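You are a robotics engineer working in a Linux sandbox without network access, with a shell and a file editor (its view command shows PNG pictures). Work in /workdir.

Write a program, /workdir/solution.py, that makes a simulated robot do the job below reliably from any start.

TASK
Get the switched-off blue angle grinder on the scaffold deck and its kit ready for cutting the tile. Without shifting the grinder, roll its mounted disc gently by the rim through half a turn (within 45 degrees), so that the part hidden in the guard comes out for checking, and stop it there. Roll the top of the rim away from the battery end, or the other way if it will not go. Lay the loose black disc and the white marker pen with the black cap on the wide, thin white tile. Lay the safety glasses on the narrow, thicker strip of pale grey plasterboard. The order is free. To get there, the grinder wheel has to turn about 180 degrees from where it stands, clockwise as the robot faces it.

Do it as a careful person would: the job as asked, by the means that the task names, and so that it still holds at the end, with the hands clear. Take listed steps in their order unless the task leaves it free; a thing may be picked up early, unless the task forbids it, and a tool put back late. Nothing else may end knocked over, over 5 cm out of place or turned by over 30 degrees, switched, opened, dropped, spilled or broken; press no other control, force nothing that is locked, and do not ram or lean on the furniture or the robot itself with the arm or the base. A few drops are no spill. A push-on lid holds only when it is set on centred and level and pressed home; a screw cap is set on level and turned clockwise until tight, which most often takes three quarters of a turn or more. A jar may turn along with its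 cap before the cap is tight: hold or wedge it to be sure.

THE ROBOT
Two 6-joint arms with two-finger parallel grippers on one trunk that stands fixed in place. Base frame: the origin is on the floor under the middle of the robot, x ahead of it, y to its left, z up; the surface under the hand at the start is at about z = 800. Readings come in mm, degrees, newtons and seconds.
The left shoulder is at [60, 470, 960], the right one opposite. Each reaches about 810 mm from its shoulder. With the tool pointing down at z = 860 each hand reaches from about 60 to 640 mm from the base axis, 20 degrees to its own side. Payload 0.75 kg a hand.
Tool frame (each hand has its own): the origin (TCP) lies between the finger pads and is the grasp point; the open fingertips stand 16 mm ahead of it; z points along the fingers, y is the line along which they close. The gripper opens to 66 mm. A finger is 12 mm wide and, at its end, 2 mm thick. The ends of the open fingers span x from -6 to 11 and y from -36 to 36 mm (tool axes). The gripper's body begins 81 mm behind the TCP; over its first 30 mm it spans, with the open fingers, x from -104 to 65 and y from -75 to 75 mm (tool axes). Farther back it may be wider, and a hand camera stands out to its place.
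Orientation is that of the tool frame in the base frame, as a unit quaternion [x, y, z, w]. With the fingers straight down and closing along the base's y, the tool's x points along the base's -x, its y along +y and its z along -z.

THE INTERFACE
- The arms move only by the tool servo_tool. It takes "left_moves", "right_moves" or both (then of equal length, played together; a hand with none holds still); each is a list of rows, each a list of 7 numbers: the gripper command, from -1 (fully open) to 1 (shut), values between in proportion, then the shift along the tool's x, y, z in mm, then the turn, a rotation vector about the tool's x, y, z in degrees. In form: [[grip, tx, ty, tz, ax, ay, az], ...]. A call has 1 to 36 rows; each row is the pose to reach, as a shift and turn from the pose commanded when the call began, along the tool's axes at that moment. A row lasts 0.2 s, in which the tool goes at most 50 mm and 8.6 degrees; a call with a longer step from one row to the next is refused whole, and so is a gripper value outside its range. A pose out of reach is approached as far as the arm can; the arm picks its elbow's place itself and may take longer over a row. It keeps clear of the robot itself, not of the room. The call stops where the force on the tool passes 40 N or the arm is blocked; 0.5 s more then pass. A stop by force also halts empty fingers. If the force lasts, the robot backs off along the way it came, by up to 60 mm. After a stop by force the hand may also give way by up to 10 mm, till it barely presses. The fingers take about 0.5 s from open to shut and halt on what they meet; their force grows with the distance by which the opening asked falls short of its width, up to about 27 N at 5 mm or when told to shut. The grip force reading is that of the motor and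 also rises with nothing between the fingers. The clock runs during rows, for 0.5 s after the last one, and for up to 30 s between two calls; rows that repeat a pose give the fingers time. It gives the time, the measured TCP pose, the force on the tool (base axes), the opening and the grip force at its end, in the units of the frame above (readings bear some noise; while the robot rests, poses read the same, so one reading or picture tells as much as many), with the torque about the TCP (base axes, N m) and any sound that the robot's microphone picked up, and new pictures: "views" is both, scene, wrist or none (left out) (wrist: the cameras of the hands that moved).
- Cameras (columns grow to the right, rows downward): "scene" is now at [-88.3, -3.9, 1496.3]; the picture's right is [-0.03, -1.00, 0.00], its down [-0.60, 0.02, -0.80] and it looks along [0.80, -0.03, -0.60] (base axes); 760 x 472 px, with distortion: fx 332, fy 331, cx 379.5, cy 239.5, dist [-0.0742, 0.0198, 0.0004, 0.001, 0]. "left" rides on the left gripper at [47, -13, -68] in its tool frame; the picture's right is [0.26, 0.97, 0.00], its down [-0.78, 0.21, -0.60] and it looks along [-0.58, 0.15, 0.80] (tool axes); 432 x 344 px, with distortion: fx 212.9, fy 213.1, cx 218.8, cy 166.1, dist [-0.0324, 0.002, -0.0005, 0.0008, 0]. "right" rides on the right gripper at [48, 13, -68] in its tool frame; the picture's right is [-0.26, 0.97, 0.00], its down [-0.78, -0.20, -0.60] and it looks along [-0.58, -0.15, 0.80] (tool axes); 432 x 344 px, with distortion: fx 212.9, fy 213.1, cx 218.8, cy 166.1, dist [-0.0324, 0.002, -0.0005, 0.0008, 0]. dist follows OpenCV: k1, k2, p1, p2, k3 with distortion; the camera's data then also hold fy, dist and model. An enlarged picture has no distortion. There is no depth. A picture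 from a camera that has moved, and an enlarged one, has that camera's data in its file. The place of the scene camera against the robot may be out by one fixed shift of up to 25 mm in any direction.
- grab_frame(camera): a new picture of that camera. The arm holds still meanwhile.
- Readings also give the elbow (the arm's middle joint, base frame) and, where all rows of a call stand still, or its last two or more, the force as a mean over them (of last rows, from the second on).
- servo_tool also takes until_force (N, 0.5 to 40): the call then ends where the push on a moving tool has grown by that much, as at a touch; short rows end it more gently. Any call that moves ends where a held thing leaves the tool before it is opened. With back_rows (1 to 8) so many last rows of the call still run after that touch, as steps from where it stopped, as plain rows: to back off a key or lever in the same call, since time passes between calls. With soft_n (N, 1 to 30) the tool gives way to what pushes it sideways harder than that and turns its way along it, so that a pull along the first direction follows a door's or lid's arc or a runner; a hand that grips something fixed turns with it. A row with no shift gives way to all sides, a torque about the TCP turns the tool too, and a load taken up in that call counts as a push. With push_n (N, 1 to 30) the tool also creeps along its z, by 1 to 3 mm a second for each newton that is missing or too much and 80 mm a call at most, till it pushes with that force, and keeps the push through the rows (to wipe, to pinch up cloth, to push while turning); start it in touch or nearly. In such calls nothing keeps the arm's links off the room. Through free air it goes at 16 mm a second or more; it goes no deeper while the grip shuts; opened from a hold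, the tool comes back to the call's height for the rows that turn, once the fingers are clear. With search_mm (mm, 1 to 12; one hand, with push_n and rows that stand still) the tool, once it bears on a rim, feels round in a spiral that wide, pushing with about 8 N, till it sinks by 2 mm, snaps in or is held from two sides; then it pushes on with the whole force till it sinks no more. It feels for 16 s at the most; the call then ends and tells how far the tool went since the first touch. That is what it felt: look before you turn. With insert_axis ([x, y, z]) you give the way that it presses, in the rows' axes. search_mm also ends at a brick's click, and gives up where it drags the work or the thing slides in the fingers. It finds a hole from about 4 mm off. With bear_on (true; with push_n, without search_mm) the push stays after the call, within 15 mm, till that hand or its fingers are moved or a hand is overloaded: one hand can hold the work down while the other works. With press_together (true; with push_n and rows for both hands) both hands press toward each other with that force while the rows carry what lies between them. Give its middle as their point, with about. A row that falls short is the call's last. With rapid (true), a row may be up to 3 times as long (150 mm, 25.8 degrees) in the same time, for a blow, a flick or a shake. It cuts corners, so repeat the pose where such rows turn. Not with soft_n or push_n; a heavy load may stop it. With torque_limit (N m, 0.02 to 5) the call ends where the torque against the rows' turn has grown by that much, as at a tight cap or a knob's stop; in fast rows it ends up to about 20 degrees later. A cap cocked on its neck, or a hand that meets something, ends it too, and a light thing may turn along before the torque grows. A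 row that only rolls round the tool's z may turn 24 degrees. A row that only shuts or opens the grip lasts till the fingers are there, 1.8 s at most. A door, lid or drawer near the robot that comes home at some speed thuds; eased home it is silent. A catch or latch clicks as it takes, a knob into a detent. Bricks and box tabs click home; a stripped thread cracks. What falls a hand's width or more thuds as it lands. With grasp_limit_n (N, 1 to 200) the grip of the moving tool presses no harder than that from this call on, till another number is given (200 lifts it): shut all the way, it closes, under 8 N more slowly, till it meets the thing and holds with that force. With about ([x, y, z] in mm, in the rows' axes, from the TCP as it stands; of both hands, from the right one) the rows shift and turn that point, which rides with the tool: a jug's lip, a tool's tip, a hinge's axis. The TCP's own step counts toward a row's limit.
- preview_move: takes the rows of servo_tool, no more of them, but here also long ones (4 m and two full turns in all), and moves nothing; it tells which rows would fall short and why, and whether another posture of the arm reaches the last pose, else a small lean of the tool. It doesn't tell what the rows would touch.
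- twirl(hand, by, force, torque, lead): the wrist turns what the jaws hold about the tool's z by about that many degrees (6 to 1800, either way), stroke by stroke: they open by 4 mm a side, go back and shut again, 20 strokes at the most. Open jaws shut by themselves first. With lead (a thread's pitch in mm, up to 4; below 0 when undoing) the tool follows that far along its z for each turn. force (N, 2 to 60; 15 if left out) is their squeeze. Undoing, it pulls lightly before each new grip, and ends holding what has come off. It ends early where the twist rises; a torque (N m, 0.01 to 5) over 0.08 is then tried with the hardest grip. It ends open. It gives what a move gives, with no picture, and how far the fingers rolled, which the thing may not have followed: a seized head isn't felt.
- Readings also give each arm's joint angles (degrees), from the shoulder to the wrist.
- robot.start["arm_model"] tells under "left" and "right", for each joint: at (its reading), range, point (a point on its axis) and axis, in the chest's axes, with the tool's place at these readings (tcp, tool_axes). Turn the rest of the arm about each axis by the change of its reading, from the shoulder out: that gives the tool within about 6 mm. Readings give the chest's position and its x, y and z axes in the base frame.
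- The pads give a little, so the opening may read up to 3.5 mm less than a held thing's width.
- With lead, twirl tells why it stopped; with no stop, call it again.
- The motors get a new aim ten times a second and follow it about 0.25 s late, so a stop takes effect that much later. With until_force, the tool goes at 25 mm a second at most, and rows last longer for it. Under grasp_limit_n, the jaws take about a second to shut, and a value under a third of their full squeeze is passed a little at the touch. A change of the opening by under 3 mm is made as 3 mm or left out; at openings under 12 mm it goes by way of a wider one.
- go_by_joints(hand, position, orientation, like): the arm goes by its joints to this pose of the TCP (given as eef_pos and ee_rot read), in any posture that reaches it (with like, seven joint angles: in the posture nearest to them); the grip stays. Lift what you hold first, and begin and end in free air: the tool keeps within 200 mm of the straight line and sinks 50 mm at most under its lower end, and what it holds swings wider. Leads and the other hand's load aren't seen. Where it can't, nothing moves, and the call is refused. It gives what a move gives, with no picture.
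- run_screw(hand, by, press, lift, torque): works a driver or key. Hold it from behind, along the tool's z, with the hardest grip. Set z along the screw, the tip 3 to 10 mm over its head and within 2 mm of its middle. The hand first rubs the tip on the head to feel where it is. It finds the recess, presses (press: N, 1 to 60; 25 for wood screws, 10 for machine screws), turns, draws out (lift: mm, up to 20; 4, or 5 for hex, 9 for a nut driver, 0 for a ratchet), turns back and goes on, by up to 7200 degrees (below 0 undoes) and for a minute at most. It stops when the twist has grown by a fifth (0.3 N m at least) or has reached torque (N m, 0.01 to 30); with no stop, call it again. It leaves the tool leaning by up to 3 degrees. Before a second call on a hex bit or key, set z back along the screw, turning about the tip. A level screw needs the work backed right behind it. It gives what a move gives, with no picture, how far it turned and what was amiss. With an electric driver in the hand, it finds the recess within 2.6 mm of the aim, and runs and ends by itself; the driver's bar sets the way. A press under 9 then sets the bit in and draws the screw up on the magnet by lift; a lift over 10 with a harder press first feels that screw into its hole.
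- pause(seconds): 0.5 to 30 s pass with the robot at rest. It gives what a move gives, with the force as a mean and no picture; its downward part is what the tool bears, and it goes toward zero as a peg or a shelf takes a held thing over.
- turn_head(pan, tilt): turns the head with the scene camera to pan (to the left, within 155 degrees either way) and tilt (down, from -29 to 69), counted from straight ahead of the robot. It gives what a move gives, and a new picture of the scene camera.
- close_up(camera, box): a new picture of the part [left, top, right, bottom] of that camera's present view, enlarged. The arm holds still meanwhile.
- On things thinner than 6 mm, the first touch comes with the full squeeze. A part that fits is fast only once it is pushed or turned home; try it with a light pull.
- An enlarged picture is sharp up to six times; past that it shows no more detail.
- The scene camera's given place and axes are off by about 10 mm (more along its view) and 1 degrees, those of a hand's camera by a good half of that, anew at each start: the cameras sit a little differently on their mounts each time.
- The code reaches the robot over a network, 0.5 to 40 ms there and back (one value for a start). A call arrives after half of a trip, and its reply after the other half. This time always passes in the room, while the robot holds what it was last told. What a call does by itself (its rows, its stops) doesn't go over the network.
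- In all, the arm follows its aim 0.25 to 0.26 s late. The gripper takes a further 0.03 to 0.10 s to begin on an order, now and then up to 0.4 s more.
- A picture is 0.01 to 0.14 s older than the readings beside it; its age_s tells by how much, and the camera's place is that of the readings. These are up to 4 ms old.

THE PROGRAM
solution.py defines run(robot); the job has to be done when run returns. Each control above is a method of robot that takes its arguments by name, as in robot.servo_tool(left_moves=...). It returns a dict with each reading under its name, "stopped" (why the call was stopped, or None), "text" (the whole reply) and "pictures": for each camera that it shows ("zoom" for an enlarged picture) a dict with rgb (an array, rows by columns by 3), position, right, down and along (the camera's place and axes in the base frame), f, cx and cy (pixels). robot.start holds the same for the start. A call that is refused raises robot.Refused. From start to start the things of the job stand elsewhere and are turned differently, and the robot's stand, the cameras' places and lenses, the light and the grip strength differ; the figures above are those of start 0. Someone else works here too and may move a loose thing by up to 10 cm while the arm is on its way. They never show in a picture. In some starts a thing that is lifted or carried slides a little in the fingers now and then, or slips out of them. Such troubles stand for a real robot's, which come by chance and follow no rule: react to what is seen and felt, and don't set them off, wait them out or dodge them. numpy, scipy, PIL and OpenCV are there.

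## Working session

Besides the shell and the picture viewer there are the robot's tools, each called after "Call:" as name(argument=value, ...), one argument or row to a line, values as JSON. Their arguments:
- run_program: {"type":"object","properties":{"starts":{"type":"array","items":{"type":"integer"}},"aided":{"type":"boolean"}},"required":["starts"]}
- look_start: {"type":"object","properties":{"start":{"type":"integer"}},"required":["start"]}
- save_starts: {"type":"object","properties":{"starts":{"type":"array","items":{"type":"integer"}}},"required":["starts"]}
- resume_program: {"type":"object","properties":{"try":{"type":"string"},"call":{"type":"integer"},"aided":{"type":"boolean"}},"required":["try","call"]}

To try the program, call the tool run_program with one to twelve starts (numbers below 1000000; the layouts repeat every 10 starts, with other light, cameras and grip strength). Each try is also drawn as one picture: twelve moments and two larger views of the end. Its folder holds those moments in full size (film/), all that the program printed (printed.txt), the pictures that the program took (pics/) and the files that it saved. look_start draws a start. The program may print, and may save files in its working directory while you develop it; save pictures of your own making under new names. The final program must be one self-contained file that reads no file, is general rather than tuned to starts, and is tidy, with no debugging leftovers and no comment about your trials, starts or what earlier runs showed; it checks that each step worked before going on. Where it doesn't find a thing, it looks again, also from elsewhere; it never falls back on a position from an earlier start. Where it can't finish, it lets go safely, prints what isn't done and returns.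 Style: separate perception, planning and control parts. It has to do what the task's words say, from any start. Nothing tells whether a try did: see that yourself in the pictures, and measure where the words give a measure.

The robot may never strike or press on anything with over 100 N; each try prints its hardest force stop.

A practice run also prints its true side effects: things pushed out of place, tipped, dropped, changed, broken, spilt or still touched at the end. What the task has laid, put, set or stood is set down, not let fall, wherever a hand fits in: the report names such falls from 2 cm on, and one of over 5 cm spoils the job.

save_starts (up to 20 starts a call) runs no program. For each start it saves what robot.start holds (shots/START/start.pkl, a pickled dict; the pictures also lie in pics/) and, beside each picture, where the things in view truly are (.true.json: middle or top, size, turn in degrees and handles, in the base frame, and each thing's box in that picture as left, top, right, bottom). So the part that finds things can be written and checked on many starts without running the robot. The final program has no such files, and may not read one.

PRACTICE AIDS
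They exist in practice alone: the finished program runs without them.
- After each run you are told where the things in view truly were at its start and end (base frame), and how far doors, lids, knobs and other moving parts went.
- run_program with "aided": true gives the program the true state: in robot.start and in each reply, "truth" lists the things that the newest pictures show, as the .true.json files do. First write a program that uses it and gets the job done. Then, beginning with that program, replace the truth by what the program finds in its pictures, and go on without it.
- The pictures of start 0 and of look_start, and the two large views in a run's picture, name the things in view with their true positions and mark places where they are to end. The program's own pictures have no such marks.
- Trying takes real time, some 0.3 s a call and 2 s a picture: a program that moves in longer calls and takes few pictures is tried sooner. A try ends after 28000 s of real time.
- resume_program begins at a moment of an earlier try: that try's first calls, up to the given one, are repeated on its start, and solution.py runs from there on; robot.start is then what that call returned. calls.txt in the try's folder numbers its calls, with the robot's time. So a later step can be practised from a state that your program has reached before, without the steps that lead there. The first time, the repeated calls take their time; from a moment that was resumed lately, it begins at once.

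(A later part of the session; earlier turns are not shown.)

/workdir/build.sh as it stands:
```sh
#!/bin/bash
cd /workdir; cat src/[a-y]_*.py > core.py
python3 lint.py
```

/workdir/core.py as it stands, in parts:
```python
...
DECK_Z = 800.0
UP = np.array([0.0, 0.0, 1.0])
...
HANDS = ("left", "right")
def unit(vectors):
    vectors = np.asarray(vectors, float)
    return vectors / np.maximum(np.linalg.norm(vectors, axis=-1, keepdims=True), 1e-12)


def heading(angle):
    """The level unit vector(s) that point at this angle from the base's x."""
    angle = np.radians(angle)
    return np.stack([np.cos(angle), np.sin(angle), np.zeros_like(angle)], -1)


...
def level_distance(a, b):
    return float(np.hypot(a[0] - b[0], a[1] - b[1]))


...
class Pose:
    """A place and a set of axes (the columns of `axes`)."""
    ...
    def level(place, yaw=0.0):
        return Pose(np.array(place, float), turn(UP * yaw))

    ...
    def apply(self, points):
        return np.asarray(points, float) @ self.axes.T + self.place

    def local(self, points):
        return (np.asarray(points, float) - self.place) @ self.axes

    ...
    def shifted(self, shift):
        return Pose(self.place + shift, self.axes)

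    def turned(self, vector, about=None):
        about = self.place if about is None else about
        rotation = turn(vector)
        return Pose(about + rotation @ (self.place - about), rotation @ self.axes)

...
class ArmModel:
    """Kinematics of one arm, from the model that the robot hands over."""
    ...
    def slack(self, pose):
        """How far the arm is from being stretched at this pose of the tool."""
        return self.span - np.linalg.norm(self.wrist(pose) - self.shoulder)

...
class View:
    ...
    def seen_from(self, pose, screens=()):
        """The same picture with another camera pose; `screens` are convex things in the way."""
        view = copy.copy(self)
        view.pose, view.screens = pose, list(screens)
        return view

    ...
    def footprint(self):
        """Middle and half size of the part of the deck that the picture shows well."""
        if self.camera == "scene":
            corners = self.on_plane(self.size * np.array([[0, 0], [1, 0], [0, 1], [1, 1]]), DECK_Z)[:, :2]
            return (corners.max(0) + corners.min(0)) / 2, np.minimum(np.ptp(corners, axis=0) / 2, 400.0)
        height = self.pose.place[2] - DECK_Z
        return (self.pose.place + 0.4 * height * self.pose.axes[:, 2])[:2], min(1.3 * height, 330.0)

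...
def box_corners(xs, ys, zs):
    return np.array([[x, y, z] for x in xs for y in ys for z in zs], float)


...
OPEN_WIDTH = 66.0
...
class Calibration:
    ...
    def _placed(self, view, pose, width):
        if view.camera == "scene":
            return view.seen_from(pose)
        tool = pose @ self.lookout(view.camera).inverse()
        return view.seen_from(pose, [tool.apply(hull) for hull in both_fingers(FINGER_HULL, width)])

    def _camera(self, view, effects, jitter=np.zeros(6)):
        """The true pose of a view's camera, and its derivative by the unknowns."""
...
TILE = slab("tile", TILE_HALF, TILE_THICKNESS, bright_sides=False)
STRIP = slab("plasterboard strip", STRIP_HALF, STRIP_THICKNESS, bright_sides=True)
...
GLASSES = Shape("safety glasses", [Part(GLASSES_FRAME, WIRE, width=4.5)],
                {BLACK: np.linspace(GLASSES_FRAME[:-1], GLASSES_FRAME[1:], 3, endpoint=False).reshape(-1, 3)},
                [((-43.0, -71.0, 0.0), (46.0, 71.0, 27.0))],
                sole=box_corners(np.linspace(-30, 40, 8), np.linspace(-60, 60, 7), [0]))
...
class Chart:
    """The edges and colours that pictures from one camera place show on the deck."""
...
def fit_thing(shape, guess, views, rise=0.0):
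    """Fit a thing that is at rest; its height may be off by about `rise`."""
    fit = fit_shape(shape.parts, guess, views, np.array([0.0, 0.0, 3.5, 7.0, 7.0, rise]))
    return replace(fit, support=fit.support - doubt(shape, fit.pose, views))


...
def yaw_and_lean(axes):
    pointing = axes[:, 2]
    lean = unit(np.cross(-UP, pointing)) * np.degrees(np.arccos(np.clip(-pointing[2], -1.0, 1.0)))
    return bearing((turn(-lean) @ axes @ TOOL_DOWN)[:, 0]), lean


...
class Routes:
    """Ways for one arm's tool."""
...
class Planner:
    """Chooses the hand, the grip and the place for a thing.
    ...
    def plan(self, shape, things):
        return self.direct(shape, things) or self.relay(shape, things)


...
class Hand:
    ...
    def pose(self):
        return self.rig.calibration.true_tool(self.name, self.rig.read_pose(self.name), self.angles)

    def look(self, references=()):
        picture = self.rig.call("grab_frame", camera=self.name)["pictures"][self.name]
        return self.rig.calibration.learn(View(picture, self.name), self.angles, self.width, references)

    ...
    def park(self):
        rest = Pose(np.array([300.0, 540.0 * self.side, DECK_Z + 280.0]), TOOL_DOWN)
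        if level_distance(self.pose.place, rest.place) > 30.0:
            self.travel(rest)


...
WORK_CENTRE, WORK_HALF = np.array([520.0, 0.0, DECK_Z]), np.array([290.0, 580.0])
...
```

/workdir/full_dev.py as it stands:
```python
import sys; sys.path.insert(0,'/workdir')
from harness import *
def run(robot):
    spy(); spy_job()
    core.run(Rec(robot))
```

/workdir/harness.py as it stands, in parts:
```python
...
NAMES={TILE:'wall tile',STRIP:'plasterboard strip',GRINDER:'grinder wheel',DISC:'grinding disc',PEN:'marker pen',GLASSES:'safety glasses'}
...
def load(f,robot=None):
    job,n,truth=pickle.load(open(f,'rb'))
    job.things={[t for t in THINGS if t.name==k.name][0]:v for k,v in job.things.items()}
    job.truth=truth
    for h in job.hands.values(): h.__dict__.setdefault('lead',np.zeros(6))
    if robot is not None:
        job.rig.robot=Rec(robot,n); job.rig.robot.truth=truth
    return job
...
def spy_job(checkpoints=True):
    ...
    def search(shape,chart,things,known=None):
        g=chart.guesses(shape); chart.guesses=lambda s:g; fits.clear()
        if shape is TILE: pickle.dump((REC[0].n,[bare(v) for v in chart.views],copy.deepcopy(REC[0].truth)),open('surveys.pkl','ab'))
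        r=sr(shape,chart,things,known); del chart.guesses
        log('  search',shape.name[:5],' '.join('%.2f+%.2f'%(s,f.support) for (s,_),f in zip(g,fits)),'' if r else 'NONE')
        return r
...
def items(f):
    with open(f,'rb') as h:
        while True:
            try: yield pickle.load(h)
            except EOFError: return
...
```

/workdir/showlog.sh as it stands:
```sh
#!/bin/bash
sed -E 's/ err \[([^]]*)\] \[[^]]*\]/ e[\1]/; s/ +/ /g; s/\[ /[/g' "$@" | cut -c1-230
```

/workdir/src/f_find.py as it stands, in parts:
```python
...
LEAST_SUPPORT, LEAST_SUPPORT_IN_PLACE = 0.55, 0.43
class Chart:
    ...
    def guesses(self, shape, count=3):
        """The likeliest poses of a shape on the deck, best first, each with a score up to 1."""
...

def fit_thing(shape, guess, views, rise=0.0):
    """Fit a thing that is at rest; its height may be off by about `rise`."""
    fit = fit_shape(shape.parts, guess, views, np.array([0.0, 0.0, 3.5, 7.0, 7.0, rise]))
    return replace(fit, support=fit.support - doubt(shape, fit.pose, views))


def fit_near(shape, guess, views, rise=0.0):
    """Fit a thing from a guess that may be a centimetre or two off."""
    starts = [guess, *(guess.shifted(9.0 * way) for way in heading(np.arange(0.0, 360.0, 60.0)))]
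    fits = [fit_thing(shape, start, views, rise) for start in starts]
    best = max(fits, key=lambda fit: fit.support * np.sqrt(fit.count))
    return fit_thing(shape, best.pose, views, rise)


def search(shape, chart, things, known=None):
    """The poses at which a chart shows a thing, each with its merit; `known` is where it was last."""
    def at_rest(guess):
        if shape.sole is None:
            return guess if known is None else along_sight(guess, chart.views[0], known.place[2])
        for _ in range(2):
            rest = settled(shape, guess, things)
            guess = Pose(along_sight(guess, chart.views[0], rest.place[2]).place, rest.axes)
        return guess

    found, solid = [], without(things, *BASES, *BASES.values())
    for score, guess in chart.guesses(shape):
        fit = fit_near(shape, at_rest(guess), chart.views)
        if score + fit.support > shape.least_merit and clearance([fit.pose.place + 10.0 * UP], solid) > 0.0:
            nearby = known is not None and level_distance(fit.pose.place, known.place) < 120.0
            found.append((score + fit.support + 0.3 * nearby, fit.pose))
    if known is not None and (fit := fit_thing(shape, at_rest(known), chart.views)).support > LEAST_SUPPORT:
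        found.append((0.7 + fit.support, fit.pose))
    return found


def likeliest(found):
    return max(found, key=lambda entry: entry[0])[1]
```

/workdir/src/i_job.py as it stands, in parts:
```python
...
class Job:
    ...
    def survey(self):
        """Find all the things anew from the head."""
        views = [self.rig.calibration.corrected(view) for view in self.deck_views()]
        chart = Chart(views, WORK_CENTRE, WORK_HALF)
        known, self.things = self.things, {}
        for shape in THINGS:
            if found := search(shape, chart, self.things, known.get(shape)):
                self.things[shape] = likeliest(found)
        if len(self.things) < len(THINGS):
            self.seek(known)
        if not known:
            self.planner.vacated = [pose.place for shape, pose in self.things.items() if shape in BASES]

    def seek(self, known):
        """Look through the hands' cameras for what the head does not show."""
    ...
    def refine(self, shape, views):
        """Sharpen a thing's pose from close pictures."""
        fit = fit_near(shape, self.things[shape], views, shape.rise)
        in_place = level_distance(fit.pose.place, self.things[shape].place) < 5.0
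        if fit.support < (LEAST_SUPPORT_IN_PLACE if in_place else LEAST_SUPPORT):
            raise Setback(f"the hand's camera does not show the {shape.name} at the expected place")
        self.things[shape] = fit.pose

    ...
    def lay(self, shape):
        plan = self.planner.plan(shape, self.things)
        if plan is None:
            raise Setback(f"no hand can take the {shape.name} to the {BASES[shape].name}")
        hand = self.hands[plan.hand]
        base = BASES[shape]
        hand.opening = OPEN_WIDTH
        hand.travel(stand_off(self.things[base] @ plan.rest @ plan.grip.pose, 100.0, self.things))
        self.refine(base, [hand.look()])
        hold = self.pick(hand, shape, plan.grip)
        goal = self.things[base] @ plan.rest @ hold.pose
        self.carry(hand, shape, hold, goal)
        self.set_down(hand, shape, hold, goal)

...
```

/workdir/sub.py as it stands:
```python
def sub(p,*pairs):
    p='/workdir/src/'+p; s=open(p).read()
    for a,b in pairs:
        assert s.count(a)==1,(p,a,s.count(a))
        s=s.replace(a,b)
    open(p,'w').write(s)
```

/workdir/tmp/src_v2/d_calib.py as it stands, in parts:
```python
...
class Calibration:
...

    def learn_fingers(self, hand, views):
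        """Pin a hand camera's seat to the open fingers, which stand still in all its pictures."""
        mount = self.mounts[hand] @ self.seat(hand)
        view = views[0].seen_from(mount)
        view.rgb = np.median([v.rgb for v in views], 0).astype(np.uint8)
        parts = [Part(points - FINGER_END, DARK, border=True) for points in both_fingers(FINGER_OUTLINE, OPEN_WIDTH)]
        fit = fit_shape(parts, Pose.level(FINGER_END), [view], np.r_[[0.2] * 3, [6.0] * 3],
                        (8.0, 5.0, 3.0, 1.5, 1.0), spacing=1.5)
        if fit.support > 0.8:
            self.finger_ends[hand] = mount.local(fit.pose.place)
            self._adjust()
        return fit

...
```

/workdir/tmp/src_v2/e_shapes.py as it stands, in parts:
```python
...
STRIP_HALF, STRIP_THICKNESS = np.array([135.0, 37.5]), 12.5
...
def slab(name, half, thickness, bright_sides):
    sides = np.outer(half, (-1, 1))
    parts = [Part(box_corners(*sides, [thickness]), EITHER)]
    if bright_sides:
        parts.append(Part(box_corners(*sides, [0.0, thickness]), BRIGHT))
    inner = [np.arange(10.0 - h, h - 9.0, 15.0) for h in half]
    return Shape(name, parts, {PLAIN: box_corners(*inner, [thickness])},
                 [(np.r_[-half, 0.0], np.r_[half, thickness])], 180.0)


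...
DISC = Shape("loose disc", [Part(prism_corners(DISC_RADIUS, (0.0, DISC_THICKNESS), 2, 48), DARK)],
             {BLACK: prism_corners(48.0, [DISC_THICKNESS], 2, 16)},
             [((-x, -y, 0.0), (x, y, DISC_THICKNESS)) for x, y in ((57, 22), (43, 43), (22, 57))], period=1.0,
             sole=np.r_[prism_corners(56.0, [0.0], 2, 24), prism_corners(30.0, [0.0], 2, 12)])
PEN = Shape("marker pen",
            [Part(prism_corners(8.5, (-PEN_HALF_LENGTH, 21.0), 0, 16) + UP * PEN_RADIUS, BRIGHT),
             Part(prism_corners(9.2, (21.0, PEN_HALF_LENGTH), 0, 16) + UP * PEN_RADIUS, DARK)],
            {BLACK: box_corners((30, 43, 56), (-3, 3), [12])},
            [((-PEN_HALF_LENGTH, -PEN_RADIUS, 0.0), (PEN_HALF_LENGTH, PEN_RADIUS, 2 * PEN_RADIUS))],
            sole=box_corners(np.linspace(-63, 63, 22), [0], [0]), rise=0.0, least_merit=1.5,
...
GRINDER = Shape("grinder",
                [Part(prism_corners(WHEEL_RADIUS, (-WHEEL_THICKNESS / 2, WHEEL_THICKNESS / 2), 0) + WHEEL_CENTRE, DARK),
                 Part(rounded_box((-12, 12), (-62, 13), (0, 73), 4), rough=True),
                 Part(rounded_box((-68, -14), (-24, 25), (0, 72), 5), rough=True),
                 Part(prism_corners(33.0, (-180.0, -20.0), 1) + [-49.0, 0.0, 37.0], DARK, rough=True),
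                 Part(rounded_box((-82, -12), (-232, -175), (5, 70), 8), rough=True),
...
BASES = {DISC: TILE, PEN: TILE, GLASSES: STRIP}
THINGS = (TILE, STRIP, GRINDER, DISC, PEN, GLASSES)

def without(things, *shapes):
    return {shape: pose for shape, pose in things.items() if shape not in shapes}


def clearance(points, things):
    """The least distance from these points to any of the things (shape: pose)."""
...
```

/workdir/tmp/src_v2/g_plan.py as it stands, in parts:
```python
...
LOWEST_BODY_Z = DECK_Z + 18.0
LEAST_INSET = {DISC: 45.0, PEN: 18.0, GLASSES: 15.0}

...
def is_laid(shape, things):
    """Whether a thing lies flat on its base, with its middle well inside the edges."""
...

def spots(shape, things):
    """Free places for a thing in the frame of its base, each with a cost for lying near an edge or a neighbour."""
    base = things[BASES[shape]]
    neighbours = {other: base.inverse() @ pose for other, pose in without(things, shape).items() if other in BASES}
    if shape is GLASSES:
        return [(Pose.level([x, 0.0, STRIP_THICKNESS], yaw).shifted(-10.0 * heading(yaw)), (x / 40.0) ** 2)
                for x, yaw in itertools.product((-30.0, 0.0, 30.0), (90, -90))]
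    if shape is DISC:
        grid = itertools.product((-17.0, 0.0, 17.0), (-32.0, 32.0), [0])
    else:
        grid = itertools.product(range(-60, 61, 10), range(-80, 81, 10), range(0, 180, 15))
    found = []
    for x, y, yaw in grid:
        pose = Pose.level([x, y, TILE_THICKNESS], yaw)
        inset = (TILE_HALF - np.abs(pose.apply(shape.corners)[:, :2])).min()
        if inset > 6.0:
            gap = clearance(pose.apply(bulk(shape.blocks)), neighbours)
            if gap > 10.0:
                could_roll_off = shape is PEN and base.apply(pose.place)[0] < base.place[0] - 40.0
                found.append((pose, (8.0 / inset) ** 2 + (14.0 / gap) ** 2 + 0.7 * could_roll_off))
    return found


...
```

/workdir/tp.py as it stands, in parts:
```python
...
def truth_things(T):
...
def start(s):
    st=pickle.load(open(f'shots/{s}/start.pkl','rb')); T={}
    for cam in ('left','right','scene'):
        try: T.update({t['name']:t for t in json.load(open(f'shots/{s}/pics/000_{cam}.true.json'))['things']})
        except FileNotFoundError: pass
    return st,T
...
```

```bash
cd /workdir; export OMP_NUM_THREADS=1; cat > tmp/g1.py <<'EOF'
import sys; sys.path.insert(0,'/workdir')
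from tp import *
for s in range(10):
    st,T=start(s); th=truth_things(T); routes={h:Routes(ArmModel(st,h)) for h in HANDS}; P=Planner(routes)
    out=[]
    for dx,dz in ((0,0),(6,-2),(12,-4),(18,-4)):
        t2={**th,STRIP:th[STRIP].shifted([dx,0,dz])}
        p=P.plan(GLASSES,t2)
        if p is None: out.append('NONE'); continue
        a=t2[GLASSES]@p.grip.pose; b=t2[STRIP]@p.rest@p.grip.pose; m=routes[p.hand].model
        out.append('%s c%.1f sl %d/%d yaw %d lean %d rest %s %d'%(p.hand[0],p.cost,m.slack(a),m.slack(b),yaw_and_lean(b.axes)[0],np.linalg.norm(yaw_and_lean(b.axes)[1]),p.rest.place[:2].round(),p.rest.yaw))
    print(s,th[STRIP].place[:2],' | '.join(out))
print(m.span,m.hand_length,m.shoulder)
EOF
python3 tmp/g1.py; ./showlog.sh runs/023_start100/log.txt | cut -c1-170 | sed -n '/see_to safety/,/===== survey/p' | head -50
```

```text
0 [673. 128.] l c1.0 sl 365/23 yaw -115 lean 40 rest [ -0. -10.] 90 | l c1.5 sl 367/19 yaw -126 lean 40 rest [ -0. -10.] 90 | NONE | NONE
1 [623. 128.] l c0.1 sl 141/52 yaw -126 lean 35 rest [ -0. -10.] 90 | l c0.1 sl 141/47 yaw -126 lean 35 rest [ -0. -10.] 90 | l c0.1 sl 141/42 yaw -126 lean 35 rest [ -0. -10.] 90 | l c0.1 sl 141/37 yaw -126 lean 35 rest [ -0. -10.] 90
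2 [623. 178.] l c0.0 sl 317/76 yaw -115 lean 35 rest [ -0. -10.] 90 | l c0.0 sl 317/70 yaw -115 lean 35 rest [ -0. -10.] 90 | l c0.0 sl 317/65 yaw -115 lean 35 rest [ -0. -10.] 90 | l c0.0 sl 317/60 yaw -115 lean 35 rest [ -0. -10.] 90
3 [673. 128.] l c0.8 sl 103/23 yaw 64 lean 40 rest [ -0. -10.] 90 | l c1.8 sl 103/19 yaw 64 lean 40 rest [ 30. -10.] 90 | NONE | NONE
4 [623.  78.] l c0.2 sl 297/38 yaw -115 lean 40 rest [ -0. -10.] 90 | l c0.3 sl 297/33 yaw -115 lean 40 rest [ -0. -10.] 90 | l c0.5 sl 299/30 yaw -126 lean 40 rest [ -0. -10.] 90 | l c0.8 sl 299/25 yaw -126 lean 40 rest [ -0. -10.] 90
5 [673. 178.] l c0.2 sl 259/46 yaw -115 lean 40 rest [ -0. -10.] 90 | l c0.2 sl 259/40 yaw -115 lean 40 rest [ -0. -10.] 90 | l c0.2 sl 259/35 yaw -115 lean 40 rest [ -0. -10.] 90 | l c0.4 sl 261/30 yaw -126 lean 40 rest [ -0. -10.] 90
6 [623. 228.] l c0.1 sl 215/96 yaw 64 lean 35 rest [ -0. -10.] 90 | l c0.1 sl 215/90 yaw 64 lean 35 rest [ -0. -10.] 90 | l c0.1 sl 215/85 yaw 64 lean 35 rest [ -0. -10.] 90 | l c0.1 sl 215/79 yaw 64 lean 35 rest [ -0. -10.] 90
7 [623. 128.] l c0.0 sl 288/51 yaw -115 lean 35 rest [ -0. -10.] 90 | l c0.0 sl 288/46 yaw -115 lean 35 rest [ -0. -10.] 90 | l c0.0 sl 288/41 yaw -115 lean 35 rest [ -0. -10.] 90 | l c0.0 sl 287/37 yaw -126 lean 35 rest [ -0. -10.] 90
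8 [673. 178.] l c0.2 sl 302/46 yaw -115 lean 40 rest [ -0. -10.] 90 | l c0.2 sl 302/40 yaw -115 lean 40 rest [ -0. -10.] 90 | l c0.2 sl 302/35 yaw -115 lean 40 rest [ -0. -10.] 90 | l c0.4 sl 302/30 yaw -115 lean 40 rest [ -0. -10.] 90
9 [623. 178.] l c0.0 sl 250/76 yaw -126 lean 35 rest [ -0. -10.] 90 | l c0.0 sl 250/71 yaw -126 lean 35 rest [ -0. -10.] 90 | l c0.0 sl 250/66 yaw -126 lean 35 rest [ -0. -10.] 90 | l c0.0 sl 250/61 yaw -126 lean 35 rest [ -0. -10.] 90
605.8077891308508 199.81451398734774 [ 60.  470.  960.1]
-- see_to safety glasses
 #273 l n16 tip [477. 334. 993.8] e[1.1 1. -9.1] F [-13. 4. -2.] w 65.5 0.1 slack 165 
 #274 l n15 tip [637.2 146.6 904. ] e[1.1 -1.1 -0.2] F [4. -1. 6.] w 65.5 0.0 slack 71 
 near plast moved [-10.1 1.2 9.5] 0 z 809.5 sup 0.98 n187 d [-3.1 2.7]
-- pick left safety glasses
 #276 l n9 tip [461.5 248.9 956.5] e[3. -0.1 4.6] F [13. -7. -1.] w 65.5 0.0 slack 244 
 #277 l n8 tip [330.6 321.3 888. ] e[-0.2 -0.9 3.9] F [-2. -2. 6.] w 65.5 0.1 slack 406 
 near safet moved [-2.4 2. -0.4] 1 z 799.6 sup 0.85 n67 d [-6.3 2.2]
 #279 l n4 tip [350.6 320.1 855.8] e[0.2 1.3 -1.1] F [-10. 5. 1.] w 65.5 0.1 slack 398 
 near safet moved [0.8 0.1 -0.1] 0 z 799.4 sup 0.92 n61 d [-5.4 2.3]
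 #281 l n3 tip [365. 316. 839.5] e[-0.6 0.3 0.4] F [-9. 7. 5.] w 65.5 0.2 slack 388 
 near safet moved [-0.4 0.2 -0.1] 0 z 799.3 sup 0.91 n56 d [-5.8 2.5]
 #283 l n2 tip [369.6 314.4 834.1] e[0.6 -0.7 -0.3] F [-9. 7. 5.] w 24.0 0.1 slack 385 
 #284 l n2 tip [372.3 313.4 829.5] e[-0.5 -0.8 -0.3] F [-10. 6. 5.] w 24.0 0.0 slack 384 
 #285 l n2 tip [376.9 314.4 826.5] e[0.4 1. 1.4] F [-9. 7. 4.] w 24.0 0.0 slack 380 
 #286 l n3 tip [381.8 312. 818.7] e[0.2 -0.3 -0.4] F [-8. 5. 6.] w 24.0 0.0 slack 376 
 #287 l n2 tip [384.7 311.5 814.3] e[-0.7 -0.1 -0.1] F [-8. 6. 7.] w 24.0 0.1 slack 373 
 #288 l n3 tip [387.9 311.6 815.7] F [-4. 2. 2.] w 5.0 15.2 slack 373 
-- carry left safety glasses
 #289 l n2 tip [384.5 309.6 852. ] e[-3.3 -2. -1.1] F [-2. -3. -7.] w 5.0 14.5 slack 369 
 #290 l n5 tip [417. 293.8 853.2] e[0.1 2.2 0.6] F [-11. 6. 2.] w 5.0 14.7 slack 334 
 #291 l n5 tip [465.6 258.7 851.8] e[0.3 0.5 -0.5] F [-10. 5. 5.] w 5.0 15.2 slack 277 
 #292 l n5 tip [512.8 224.9 850. ] e[-0.9 0.1 -2.4] F [-11. 8. 3.] w 5.0 15.1 slack 221 
 #293 l n5 tip [561. 191.5 850.6] e[-1. 0.1 -1.9] F [-13. 7. 4.] w 5.0 15.1 slack 163 
 #294 l n5 tip [610.6 157.6 851.3] e[0.2 -0.4 -1.1] F [-18. 9. 2.] w 5.0 14.4 slack 106 
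 #295 l n4 tip [649.5 131.6 851.2] e[0.5 0.3 -1.1] F [-22. 11. 2.] w 5.0 14.9 slack 61 
 #296 l n4 tip [679.1 110.5 854.6] e[0.7 -0.5 -0.1] F [-14. 7. 3.] w 5.0 14.3 slack 30 
-- set_down left safety glasses
 #297 l n2 tip [677.8 111.7 851.6] e[-0.2 0.5 -0.6] F [-28. 16. 1.] w 5.0 14.8 slack 27 
 #298 l n2 tip [677.9 110.8 843.7] e[-0.1 -0.4 -0.4] F [-16. 10. 3.] w 5.0 14.5 slack 26 
 #299 l n2 tip [677.2 110.5 835.8] e[-0.8 -0.7 -1.3] F [5. -4. 6.] w 5.0 14.7 slack 28 
 #300 l n3 tip [677.2 110.6 835.9] F [-7. 3. -1.] w 19.2 0.1 slack 28 
 #301 l n2 tip [675. 112.1 836.8] e[-0. -0.1 -4.5] F [32. -16. -6.] w 19.2 0.1 slack 29 
 #302 l n6 tip [669.6 116. 856.8] e[0.4 -0.5 1.2] F [29. -15. -6.] w 19.2 0.0 slack 36 
 #303 l n3 tip [667.6 117.9 884. ] e[-1.6 1.4 -1.5] F [-1. 1. -8.] w 19.2 0.0 slack 34 
 #304 l n16 tip [493. 317.9 1006.6] e[-1.6 2.4 4.8] F [16. -7. 2.] w 19.2 0.0 slack 147 
 #305 l n16 tip [293. 539.2 1064.9] e[-3. -0.8 0.9] F [12. 3. 5.] w 19.2 0.0 slack 201 
 search tile 0.67+0.64 0.62+0.50 0.55+0.47 
 search plast 0.68+0.81 0.54+0.48 0.53+0.57 
 search grind 0.83+1.00 0.68+0.41 0.64+0.36 
 search loose 0.86+1.00 0.79+0.41 0.70+0.41 
 search marke 0.95+0.86 0.82+0.60 0.81+0.46 
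 search safet 0.93+0.89 0.74+0.00 0.72+0.00 
===== survey t=610 cpu 17.2
```

```bash
cd /workdir; export OMP_NUM_THREADS=1; cat > tmp/h1.py <<'EOF'
import sys; sys.path.insert(0,'/workdir')
from harness import *
import glob,collections
D=collections.defaultdict(list)
for f in sorted(glob.glob('runs/01[4-9]*/near.pkl')+glob.glob('runs/02[01]*/near.pkl')):
    for n,name,g,views,fit,t in items(f):
        if fit.support>0.55: D[name].append(fit.pose.place[2])
for k,v in D.items(): print(k,len(v),np.percentile(v,[0,5,25,50,75,95,100]))
for f in sorted(glob.glob('runs/0[12][5-9]*/s0.pkl')+glob.glob('runs/02[0-3]*/s0.pkl')):
    try: job=load(f)
    except Exception as e: print(f,e); continue
    c=job.rig.calibration
    views=[c._placed(s.view,c._camera(s.view,s.effects,s.jitter)[0],OPEN_WIDTH) for s in c.sightings]
    out=[]
    for sh in (TILE,STRIP):
        t=time.time(); g=job.things[sh]
        vs=[v for v in views if v.pose.local(g.place)[2]>0.6*np.linalg.norm(g.place-v.pose.place)]
        a=fit_thing(sh,g,vs,3.0); a=fit_thing(sh,a.pose,vs,3.0)
        tr=job.truth[NAMES[sh]]['centre']
        out.append('%s n%d z %.1f s%.2f d %s (survey %s) %.1fs'%(sh.name[:4],len(vs),a.pose.place[2],a.support,(a.pose.place-tr)[:2].round(),(g.place-tr)[:2].round(),time.time()-t))
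    print(f[5:17],' | '.join(out),flush=True)
EOF
python3 tmp/h1.py; nproc
```

```text
tile 42 [797.1 798.8 799.8 800.2 800.9 802.2 805.6]
loose disc 63 [796.1 798.2 799.2 799.6 800.2 801.  801.4]
marker pen 51 [800. 800. 800. 800. 800. 800. 800.]
plasterboard strip 16 [801.6 802.1 804.9 805.5 806.1 807.7 808.8]
safety glasses 46 [798.7 799.  799.9 800.1 800.6 803.  803.3]
grinder 16 [797.8 797.9 798.7 798.9 799.4 799.9 800.3]
015_start21/ tile n11 z 799.5 s0.96 d [-4.  3.] (survey [-5.  3.]) 0.3s | plas n13 z 804.6 s0.83 d [-6.  7.] (survey [1. 9.]) 0.4s
015_start28/ tile n12 z 800.0 s0.81 d [ 0. -3.] (survey [-2. -3.]) 0.3s | plas n13 z 804.9 s0.80 d [ 3. -6.] (survey [10. -4.]) 0.4s
016_start22/ tile n11 z 800.6 s0.77 d [1. 4.] (survey [-2.  3.]) 0.4s | plas n14 z 805.8 s0.78 d [1. 7.] (survey [9. 8.]) 0.5s
016_start23/ tile n11 z 799.4 s0.81 d [-2. -1.] (survey [-4. -1.]) 0.4s | plas n13 z 806.8 s0.81 d [-2. -0.] (survey [ 6. -0.]) 0.5s
016_start29/ tile n11 z 799.9 s0.82 d [ 8. -2.] (survey [ 7. -2.]) 0.4s | plas n14 z 804.3 s0.76 d [ 9. -4.] (survey [16. -3.]) 0.4s
019_start24/ tile n11 z 799.6 s0.86 d [1. 2.] (survey [-1.  2.]) 0.3s | plas n13 z 805.7 s0.83 d [0. 2.] (survey [7. 3.]) 0.5s
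019_start25/ tile n13 z 800.1 s0.83 d [ 7. -6.] (survey [ 4. -6.]) 0.4s | plas n13 z 804.5 s0.78 d [ 9. -9.] (survey [16. -8.]) 0.5s
019_start26/ tile n12 z 799.4 s0.76 d [ 1. -2.] (survey [-2. -2.]) 0.3s | plas n12 z 804.1 s0.78 d [ 2. -2.] (survey [7. 0.]) 0.4s
019_start27/ tile n11 z 800.2 s0.68 d [ 5. -0.] (survey [2. 0.]) 0.4s | plas n13 z 806.2 s0.79 d [6. 1.] (survey [14.  1.]) 0.5s
021_start30/ tile n11 z 800.1 s0.78 d [-1.  1.] (survey [-3.  1.]) 0.4s | plas n13 z 806.2 s0.81 d [-0.  2.] (survey [7. 3.]) 0.5s
021_start31/ tile n11 z 799.5 s0.86 d [-4.  3.] (survey [-6.  3.]) 0.3s | plas n13 z 804.8 s0.82 d [-5.  7.] (survey [2. 8.]) 0.4s
021_start32/ tile n11 z 800.1 s0.91 d [-1.  4.] (survey [-2.  4.]) 0.3s | plas n14 z 803.5 s0.79 d [-2.  5.] (survey [3. 6.]) 0.5s
021_start33/ tile n11 z 799.9 s0.74 d [-2. -0.] (survey [-6. -0.]) 0.4s | plas n13 z 804.9 s0.71 d [ 1. -0.] (survey [ 7. -0.]) 0.5s
021_start38/ tile n11 z 800.0 s0.78 d [ 1. -2.] (survey [-1. -2.]) 0.3s | plas n12 z 804.6 s0.79 d [ 3. -4.] (survey [ 9. -2.]) 0.4s
021_start39/ tile n11 z 800.4 s0.84 d [ 7. -2.] (survey [ 5. -2.]) 0.3s | plas n14 z 804.7 s0.78 d [ 9. -5.] (survey [15. -4.]) 0.5s
021_start45/ tile n13 z 800.4 s0.88 d [ 7. -4.] (survey [ 5. -4.]) 0.3s | plas n12 z 804.1 s0.76 d [ 8. -8.] (survey [14. -5.]) 0.4s
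021_start46/ tile n12 z 800.0 s0.83 d [ 1. -0.] (survey [-1. -0.]) 0.3s | plas n13 z 804.9 s0.76 d [2. 0.] (survey [9. 2.]) 0.4s
023_start100 tile n11 z 800.9 s0.62 d [2. 0.] (survey [-1.  1.]) 0.4s | plas n13 z 807.4 s0.74 d [3. 1.] (survey [12.  1.]) 0.5s
1
```

```bash
cd /workdir; export OMP_NUM_THREADS=1; cat > tmp/e.py <<'EOF'
import sys; sys.path.insert(0,'/workdir')
from sub import sub
sub('d_calib.py',
('''    def learn_fingers(self, hand, views):''','''    def pictures_of(self, point):
        """All the pictures so far that face a point, with their cameras where they truly were."""
        views = [self._placed(s.view, self._camera(s.view, s.effects, s.jitter)[0], OPEN_WIDTH) for s in self.sightings]
        return [view for view in views if unit(view.pose.local(point))[2] > 0.6]

    def learn_fingers(self, hand, views):'''))
sub('e_shapes.py',
('''                 [(np.r_[-half, 0.0], np.r_[half, thickness])], 180.0)''','''                 [(np.r_[-half, 0.0], np.r_[half, thickness])], 180.0, rise=0.0)'''),
('''THINGS = (TILE, STRIP, GRINDER, DISC, PEN, GLASSES)''','''THINGS = (GRINDER, DISC, PEN, GLASSES, TILE, STRIP)'''))
sub('f_find.py',
('''def fit_thing(shape, guess, views, rise=0.0):''','''def uncluttered(views, shape, pose, things):
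    """For a base, the views with the things on and beside it blanked out, so that their edges do not mislead."""
    if shape not in BASES.values():
        return views
    screens = [things[other].apply(box_corners(*(np.transpose(block) + [-3.0, 3.0])))
               for other in set(BASES) & set(things) for block in other.blocks
               if clearance([things[other].place], {shape: pose}) < 70.0]
    return [view.seen_from(view.pose, view.screens + screens) for view in views]


def fit_thing(shape, guess, views, rise=0.0):'''),
('''def search(shape, chart, things, known=None):
    """The poses at which a chart shows a thing, each with its merit; `known` is where it was last."""
    def at_rest(guess):
''','''def gauged(base, pose, views):
    """A base's pose with its height, which takes pictures from many sides to tell."""
    fit = fit_thing(base, fit_thing(base, pose, views, 3.0).pose, views, 3.0)
    return fit.pose if fit.support > LEAST_SUPPORT and -2.0 < fit.pose.place[2] - DECK_Z < 10.0 else pose


def search(shape, chart, things):
    """The poses at which a chart shows a thing, each with its merit; `things` tells where each was seen last."""
    known = things.get(shape)

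    def at_rest(guess):
'''),
('''    found, solid = [], without(things, *BASES, *BASES.values())
    for score, guess in chart.guesses(shape):
        fit = fit_near(shape, at_rest(guess), chart.views)
        if score + fit.support > shape.least_merit and clearance([fit.pose.place + 10.0 * UP], solid) > 0.0:
            nearby = known is not None and level_distance(fit.pose.place, known.place) < 120.0
            found.append((score + fit.support + 0.3 * nearby, fit.pose))
    if known is not None and (fit := fit_thing(shape, at_rest(known), chart.views)).support > LEAST_SUPPORT:
        found.append((0.7 + fit.support, fit.pose))
    return found
''','''    found, solid = [], without(things, shape, *BASES, *BASES.values())
    for score, guess in chart.guesses(shape):
        fit = fit_near(shape, at_rest(guess), uncluttered(chart.views, shape, guess, things))
        if score + fit.support > shape.least_merit and clearance([fit.pose.place + 10.0 * UP], solid) > 0.0:
            moved = np.inf if known is None else level_distance(fit.pose.place, known.place)
            found.append((score + fit.support + 0.3 * (moved < 120.0) + 0.15 * (moved < 12.0), fit.pose))
    if known is not None:
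        fit = fit_thing(shape, at_rest(known), uncluttered(chart.views, shape, known, things))
        if fit.support > LEAST_SUPPORT:
            found.append((0.8 + fit.support, fit.pose))
    return found
'''))
sub('g_plan.py',
('''PEN: 18.0, GLASSES: 15.0}''','''PEN: 12.0, GLASSES: 15.0}'''),
('''        return [(Pose.level([x, 0.0, STRIP_THICKNESS], yaw).shifted(-10.0 * heading(yaw)), (x / 40.0) ** 2)
                for x, yaw in itertools.product((-30.0, 0.0, 30.0), (90, -90))]
''','''        return [(Pose.level([x, 0.0, STRIP_THICKNESS], yaw) @ tipped_back(tilt), (x / 40.0) ** 2 + (tilt / 4.0) ** 2)
                for x, yaw, tilt in itertools.product((-30.0, 0.0, 30.0), (90, -90), (0.0, 4.0, 8.0, 12.0))]
'''),
('''range(-80, 81, 10)''','''range(-70, 71, 10)'''),
('''(8.0 / inset) ** 2''','''((12.0 if shape is PEN else 8.0) / inset) ** 2'''),
('''def spots(shape, things):''','''def tipped_back(tilt):
    """The glasses across the strip with their lens raised a little, which lets a leaning hand reach farther."""
    return Pose.level([-10.0, 0.0, 0.0]).turned([0.0, -tilt, 0.0], np.array([-STRIP_HALF[1], 0.0, 0.0]))


def spots(shape, things):'''))
sub('i_job.py',
('''            if found := search(shape, chart, self.things, known.get(shape)):
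                self.things[shape] = likeliest(found)
        if len(self.things) < len(THINGS):
            self.seek(known)
''','''            if found := search(shape, chart, known | self.things):
                self.things[shape] = likeliest(found)
        if len(self.things) < len(THINGS):
            self.seek(known)
        for base in set(BASES.values()) & set(self.things) - set(known):
            pose = self.things[base]
            self.things[base] = gauged(base, pose, self.rig.calibration.pictures_of(pose.place))
'''),
('''search(shape, chart, self.things, known.get(shape))
            hand.park()''','''search(shape, chart, known | self.things)
            hand.park()'''),
('''        fit = fit_near(shape, self.things[shape], views, shape.rise)
        in_place = level_distance(fit.pose.place, self.things[shape].place) < 5.0
''','''        known = self.things[shape]
        fit = fit_near(shape, known, uncluttered(views, shape, known, self.things), shape.rise)
        in_place = level_distance(fit.pose.place, known.place) < 5.0
'''),
('''        self.refine(base, [hand.look()])
''','''        self.refine(base, [hand.look()])
        if is_laid(shape, self.things):
            return
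'''))
EOF
python3 tmp/e.py; ./build.sh; python3 --version; python3 tmp/g1.py; grep -n "search(" *.py | grep -v "^core\|^solution" | head
```

```text
LONG 1221 127
Python 3.13.15
0 [673. 128.] l c1.0 sl 365/23 yaw -115 lean 40 rest [ -0. -10.] 90 | l c1.5 sl 367/19 yaw -126 lean 40 rest [ -0. -10.] 90 | l c1.8 sl 365/25 yaw -115 lean 43 rest [ -0. -10.] 90 | l c2.2 sl 367/21 yaw -127 lean 43 rest [ -0. -10.] 90
1 [623. 128.] l c0.1 sl 141/52 yaw -126 lean 35 rest [ -0. -10.] 90 | l c0.1 sl 141/47 yaw -126 lean 35 rest [ -0. -10.] 90 | l c0.1 sl 141/42 yaw -126 lean 35 rest [ -0. -10.] 90 | l c0.1 sl 141/37 yaw -126 lean 35 rest [ -0. -10.] 90
2 [623. 178.] l c0.0 sl 317/76 yaw -115 lean 35 rest [ -0. -10.] 90 | l c0.0 sl 317/70 yaw -115 lean 35 rest [ -0. -10.] 90 | l c0.0 sl 317/65 yaw -115 lean 35 rest [ -0. -10.] 90 | l c0.0 sl 317/60 yaw -115 lean 35 rest [ -0. -10.] 90
3 [673. 128.] l c0.8 sl 103/23 yaw 64 lean 40 rest [ -0. -10.] 90 | l c1.4 sl 103/31 yaw 64 lean 43 rest [ -0. -10.] 90 | l c1.7 sl 103/26 yaw 64 lean 43 rest [ -0. -10.] 90 | l c2.1 sl 103/20 yaw 64 lean 43 rest [ -0. -10.] 90
4 [623.  78.] l c0.2 sl 297/38 yaw -115 lean 40 rest [ -0. -10.] 90 | l c0.3 sl 297/33 yaw -115 lean 40 rest [ -0. -10.] 90 | l c0.5 sl 299/30 yaw -126 lean 40 rest [ -0. -10.] 90 | l c0.8 sl 299/25 yaw -126 lean 40 rest [ -0. -10.] 90
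5 [673. 178.] l c0.2 sl 259/46 yaw -115 lean 40 rest [ -0. -10.] 90 | l c0.2 sl 259/40 yaw -115 lean 40 rest [ -0. -10.] 90 | l c0.2 sl 259/35 yaw -115 lean 40 rest [ -0. -10.] 90 | l c0.4 sl 261/30 yaw -126 lean 40 rest [ -0. -10.] 90
6 [623. 228.] l c0.1 sl 215/96 yaw 64 lean 35 rest [ -0. -10.] 90 | l c0.1 sl 215/90 yaw 64 lean 35 rest [ -0. -10.] 90 | l c0.1 sl 215/85 yaw 64 lean 35 rest [ -0. -10.] 90 | l c0.1 sl 215/79 yaw 64 lean 35 rest [ -0. -10.] 90
7 [623. 128.] l c0.0 sl 288/51 yaw -115 lean 35 rest [ -0. -10.] 90 | l c0.0 sl 288/46 yaw -115 lean 35 rest [ -0. -10.] 90 | l c0.0 sl 288/41 yaw -115 lean 35 rest [ -0. -10.] 90 | l c0.0 sl 287/37 yaw -126 lean 35 rest [ -0. -10.] 90
8 [673. 178.] l c0.2 sl 302/46 yaw -115 lean 40 rest [ -0. -10.] 90 | l c0.2 sl 302/40 yaw -115 lean 40 rest [ -0. -10.] 90 | l c0.2 sl 302/35 yaw -115 lean 40 rest [ -0. -10.] 90 | l c0.4 sl 302/30 yaw -115 lean 40 rest [ -0. -10.] 90
9 [623. 178.] l c0.0 sl 250/76 yaw -126 lean 35 rest [ -0. -10.] 90 | l c0.0 sl 250/71 yaw -126 lean 35 rest [ -0. -10.] 90 | l c0.0 sl 250/66 yaw -126 lean 35 rest [ -0. -10.] 90 | l c0.0 sl 250/61 yaw -126 lean 35 rest [ -0. -10.] 90
605.8077891308508 199.81451398734774 [ 60.  470.  960.1]
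harness.py:72:    def search(shape,chart,things,known=None):
```

```bash
cd /workdir; export OMP_NUM_THREADS=1; cat > tmp/e.py <<'EOF'
import sys; sys.path.insert(0,'/workdir')
from sub import sub
sub('g_plan.py',
('''                found.append((pose, ((12.0 if shape is PEN else 8.0) / inset) ** 2 + (14.0 / gap) ** 2 + 0.7 * could_roll_off))
''','''                near_edge = (12.0 if shape is PEN else 8.0) / inset
                found.append((pose, near_edge ** 2 + (14.0 / gap) ** 2 + 0.7 * could_roll_off))
'''))
EOF
python3 tmp/e.py; ./build.sh
sed -i 's/def search(shape,chart,things,known=None):/def search(shape,chart,things):/; s/r=sr(shape,chart,things,known)/r=sr(shape,chart,things)/' harness.py
cat > tmp/h2.py <<'EOF'
import sys; sys.path.insert(0,'/workdir')
from harness import *
import glob,os
for d in sys.argv[1:]:
    S=[s for s in items(d+'/surveys.pkl') if s[1][0].camera=='scene']
    known={}; out=[]
    for k,(n,views,truth) in enumerate(S):
        if not os.path.exists(f'{d}/s{k}.pkl'): break
        job=load(f'{d}/s{k}.pkl'); small=without(job.things,TILE,STRIP)
        chart=Chart(views,WORK_CENTRE,WORK_HALF); o=[]
        for b in (TILE,STRIP):
            f=search(b,chart,small|known)
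            if not f: o.append('NONE'); continue
            p=likeliest(f)
            if b not in known: p=gauged(b,p,job.rig.calibration.pictures_of(p.place))
            known[b]=p; d_=(p.place-truth[NAMES[b]]['centre'])[:2]
            far=[m for m,q in f if level_distance(q.place,p.place)>8]
            o.append('(%.0f,%.0f) %.2f%s'%(*d_,max(m for m,_ in f),'>%.2f'%max(far) if far else ''))
        out.append(' '.join(o))
    print(d[5:],'z %.1f %.1f'%(known[TILE].place[2],known[STRIP].place[2]),' | '.join(out),flush=True)
EOF
python3 tmp/h2.py runs/023_start100 runs/021_start3[0-3] runs/019_start2[4-7]
```

```text
023_start100 z 800.9 807.4 (2,0) 1.67>1.31 (3,1) 1.62>1.62 | (-2,0) 2.05 (-1,-1) 2.20 | (-2,0) 2.12>1.69 (-2,-2) 2.20 | (-3,-0) 2.12>1.69 (-3,-2) 2.20 | (-3,-0) 2.08>1.64 (-2,-2) 2.19 | (-3,-0) 2.08>1.63 (-2,-2) 2.20 | (-3,-0) 2.10>1.63 (-3,-1) 2.20 | (-3,-0) 2.12>1.64 (-3,2) 1.95 | (-3,-0) 2.12>1.64 (-5,-2) 1.82 | (-3,-0) 2.12>1.62 (-5,-2) 1.83 | (-3,0) 2.13>1.65 (-3,2) 1.95 | (-3,0) 2.12>1.67 (-3,2) 1.96 | (-3,-0) 2.11 (-3,2) 1.96 | (-4,1) 2.13 (-4,3) 1.96 | (-3,2) 1.94 (-6,-1) 1.83 | (-2,0) 2.08>1.61 (-5,-1) 1.83 | (-2,0) 2.08>1.61 (-5,-1) 1.84 | (-1,-0) 2.08>1.61 (-4,-1) 1.83 | (-1,-0) 2.07>1.62 (-4,-1) 1.84
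021_start30 z 800.1 806.2 (-1,1) 1.78>1.34 (-0,2) 1.88 | (-2,1) 2.11>1.61 (-2,0) 2.18 | (-3,1) 2.11>1.70 (-2,-1) 2.18 | (-3,1) 2.12>1.66 (-3,4) 2.26 | (-4,1) 2.11>1.67 (-3,4) 1.94 | (-4,2) 2.11>1.69 (-3,4) 1.94
021_start31 z 799.5 804.8 (-4,3) 1.86 (-5,7) 1.82 | (-7,2) 2.19 (-9,5) 2.22 | (-8,2) 2.12 (-10,4) 2.22 | (-7,2) 2.11 (-9,4) 1.89 | (-7,2) 2.12 (-9,4) 1.89
021_start32 z 800.1 803.5 (-1,4) 1.93 (-2,5) 1.79 | (-3,3) 2.39 (-4,3) 2.23 | (-3,3) 2.20 (-5,3) 2.25 | (-3,3) 2.12 (-4,3) 2.23 | (-4,3) 2.12 (-4,3) 1.93 | (-3,3) 2.12 (-4,3) 1.89
021_start33 z 799.9 804.9 (-2,-0) 1.69 (1,-0) 1.62 | (-3,0) 1.99 (1,1) 2.35 | (-6,0) 2.07 (1,1) 2.35 | (-6,1) 2.11 (-4,2) 1.95 | (-6,1) 2.11 (-6,-2) 1.83
019_start24 z 799.6 805.7 (1,2) 1.92>1.32 (0,2) 1.88 | (-1,1) 2.38>1.62 (-2,-0) 2.23 | (-1,2) 2.38>1.63 (-2,-0) 2.22 | (-1,1) 2.20 (-2,-0) 2.27 | (-1,1) 2.11>1.64 (-2,-0) 2.27 | (-1,2) 2.12>1.68 (-4,-0) 1.99 | (-2,2) 2.12>1.69 (-4,0) 2.00
019_start25 z 800.1 804.5 (7,-6) 1.74 (9,-9) 1.75 | (4,-5) 2.05 (8,-10) 2.21>1.30 | (3,-5) 2.04 (8,-10) 2.21>1.43 | (2,-5) 2.09 (2,-12) 1.83>1.43 | (2,-5) 2.09 (2,-12) 1.83>1.44
019_start26 z 799.4 804.1 (1,-2) 1.78 (2,-2) 1.78 | (-1,-1) 2.36 (-1,-3) 2.22 | (-2,-1) 2.17 (-4,-5) 2.20 | (-2,-1) 2.10 (-3,-5) 2.20 | (-3,-1) 2.10 (-7,-6) 1.92 | (-3,-2) 2.10 (-6,-6) 1.90
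019_start27 z 800.2 806.2 (5,-0) 1.45 (6,1) 1.59>1.59 | (1,-1) 2.36 (1,-2) 2.21 | (1,-2) 2.36 (1,-3) 2.21 | (1,-2) 2.16 (0,-4) 2.20 | (1,-2) 2.07 (0,-4) 2.20 | (0,-2) 2.07 (-2,-4) 1.93 | (0,-2) 2.07 (-2,-3) 1.93
```

```bash
cd /workdir; export OMP_NUM_THREADS=1; cat > tmp/h3.py <<'EOF'
import sys; sys.path.insert(0,'/workdir')
from harness import *
import glob,os
for d in sys.argv[1:]:
    job=load(f'{d}/s0.pkl'); c=job.rig.calibration
    views=[c._placed(s.view,c._camera(s.view,s.effects,s.jitter)[0],OPEN_WIDTH) for s in c.sightings if s.view.camera!='scene']
    F={TILE:[],STRIP:[]}
    for v in views:
        chart=Chart([v],*v.footprint())
        for b in F: F[b]+=search(b,chart,without(job.things,TILE,STRIP))
    print(d[5:],' | '.join(' '.join('%.2f(%.0f)'%(m,level_distance(p.place,job.things[b].place)) for m,p in sorted(F[b],key=lambda e:-e[0])[:6]) for b in F),flush=True)
EOF
time python3 tmp/h3.py runs/023_start100 runs/021_start33 runs/019_start27 runs/019_start25;  for d in runs/01[4-9]*/log.txt runs/02[01]*/log.txt; do grep -m1 "search tile" $d; done | awk '{print $3, $4}' | tr '\n' ';'
```

```text
023_start100 1.59(3) 1.51(4) 1.45(2) 1.41(3) 1.35(5) 1.31(5) | 
021_start33 1.65(5) 1.64(5) 1.57(5) 1.50(4) 1.47(3) | 1.32(6)
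019_start27 1.62(3) 1.58(3) 1.57(5) 1.56(4) 1.49(5) 1.37(5) | 1.41(9) 1.40(3)
019_start25 1.73(3) 1.72(3) 1.57(3) 1.48(3) | 
['0.96', '0.76',;0.95+1.00 0.57+0.43;0.95+0.85 0.66+0.41;0.95+0.78 0.57+0.53;0.93+0.91 0.67+0.48;0.93+0.79 0.58+0.72;0.65+1.00 0.57+0.43;0.93+0.99 0.69+0.63;0.94+0.79 0.54+0.57;0.94+0.85 0.62+0.49;0.94+0.52 0.56+0.46;0.95+0.83 0.74+0.60;0.95+0.91 0.57+0.46;0.95+0.98 0.58+0.50;0.94+0.75 0.68+0.53;0.94+0.75 0.67+0.40;0.92+0.82 0.59+0.49;0.94+0.94 0.64+0.55;0.95+0.78 0.61+0.43;
real	3m4.910s
user	3m4.461s
sys	0m0.348s
```

```bash
cd /workdir; ./build.sh; cp full_dev.py solution.py
```

```text
(no output)
```

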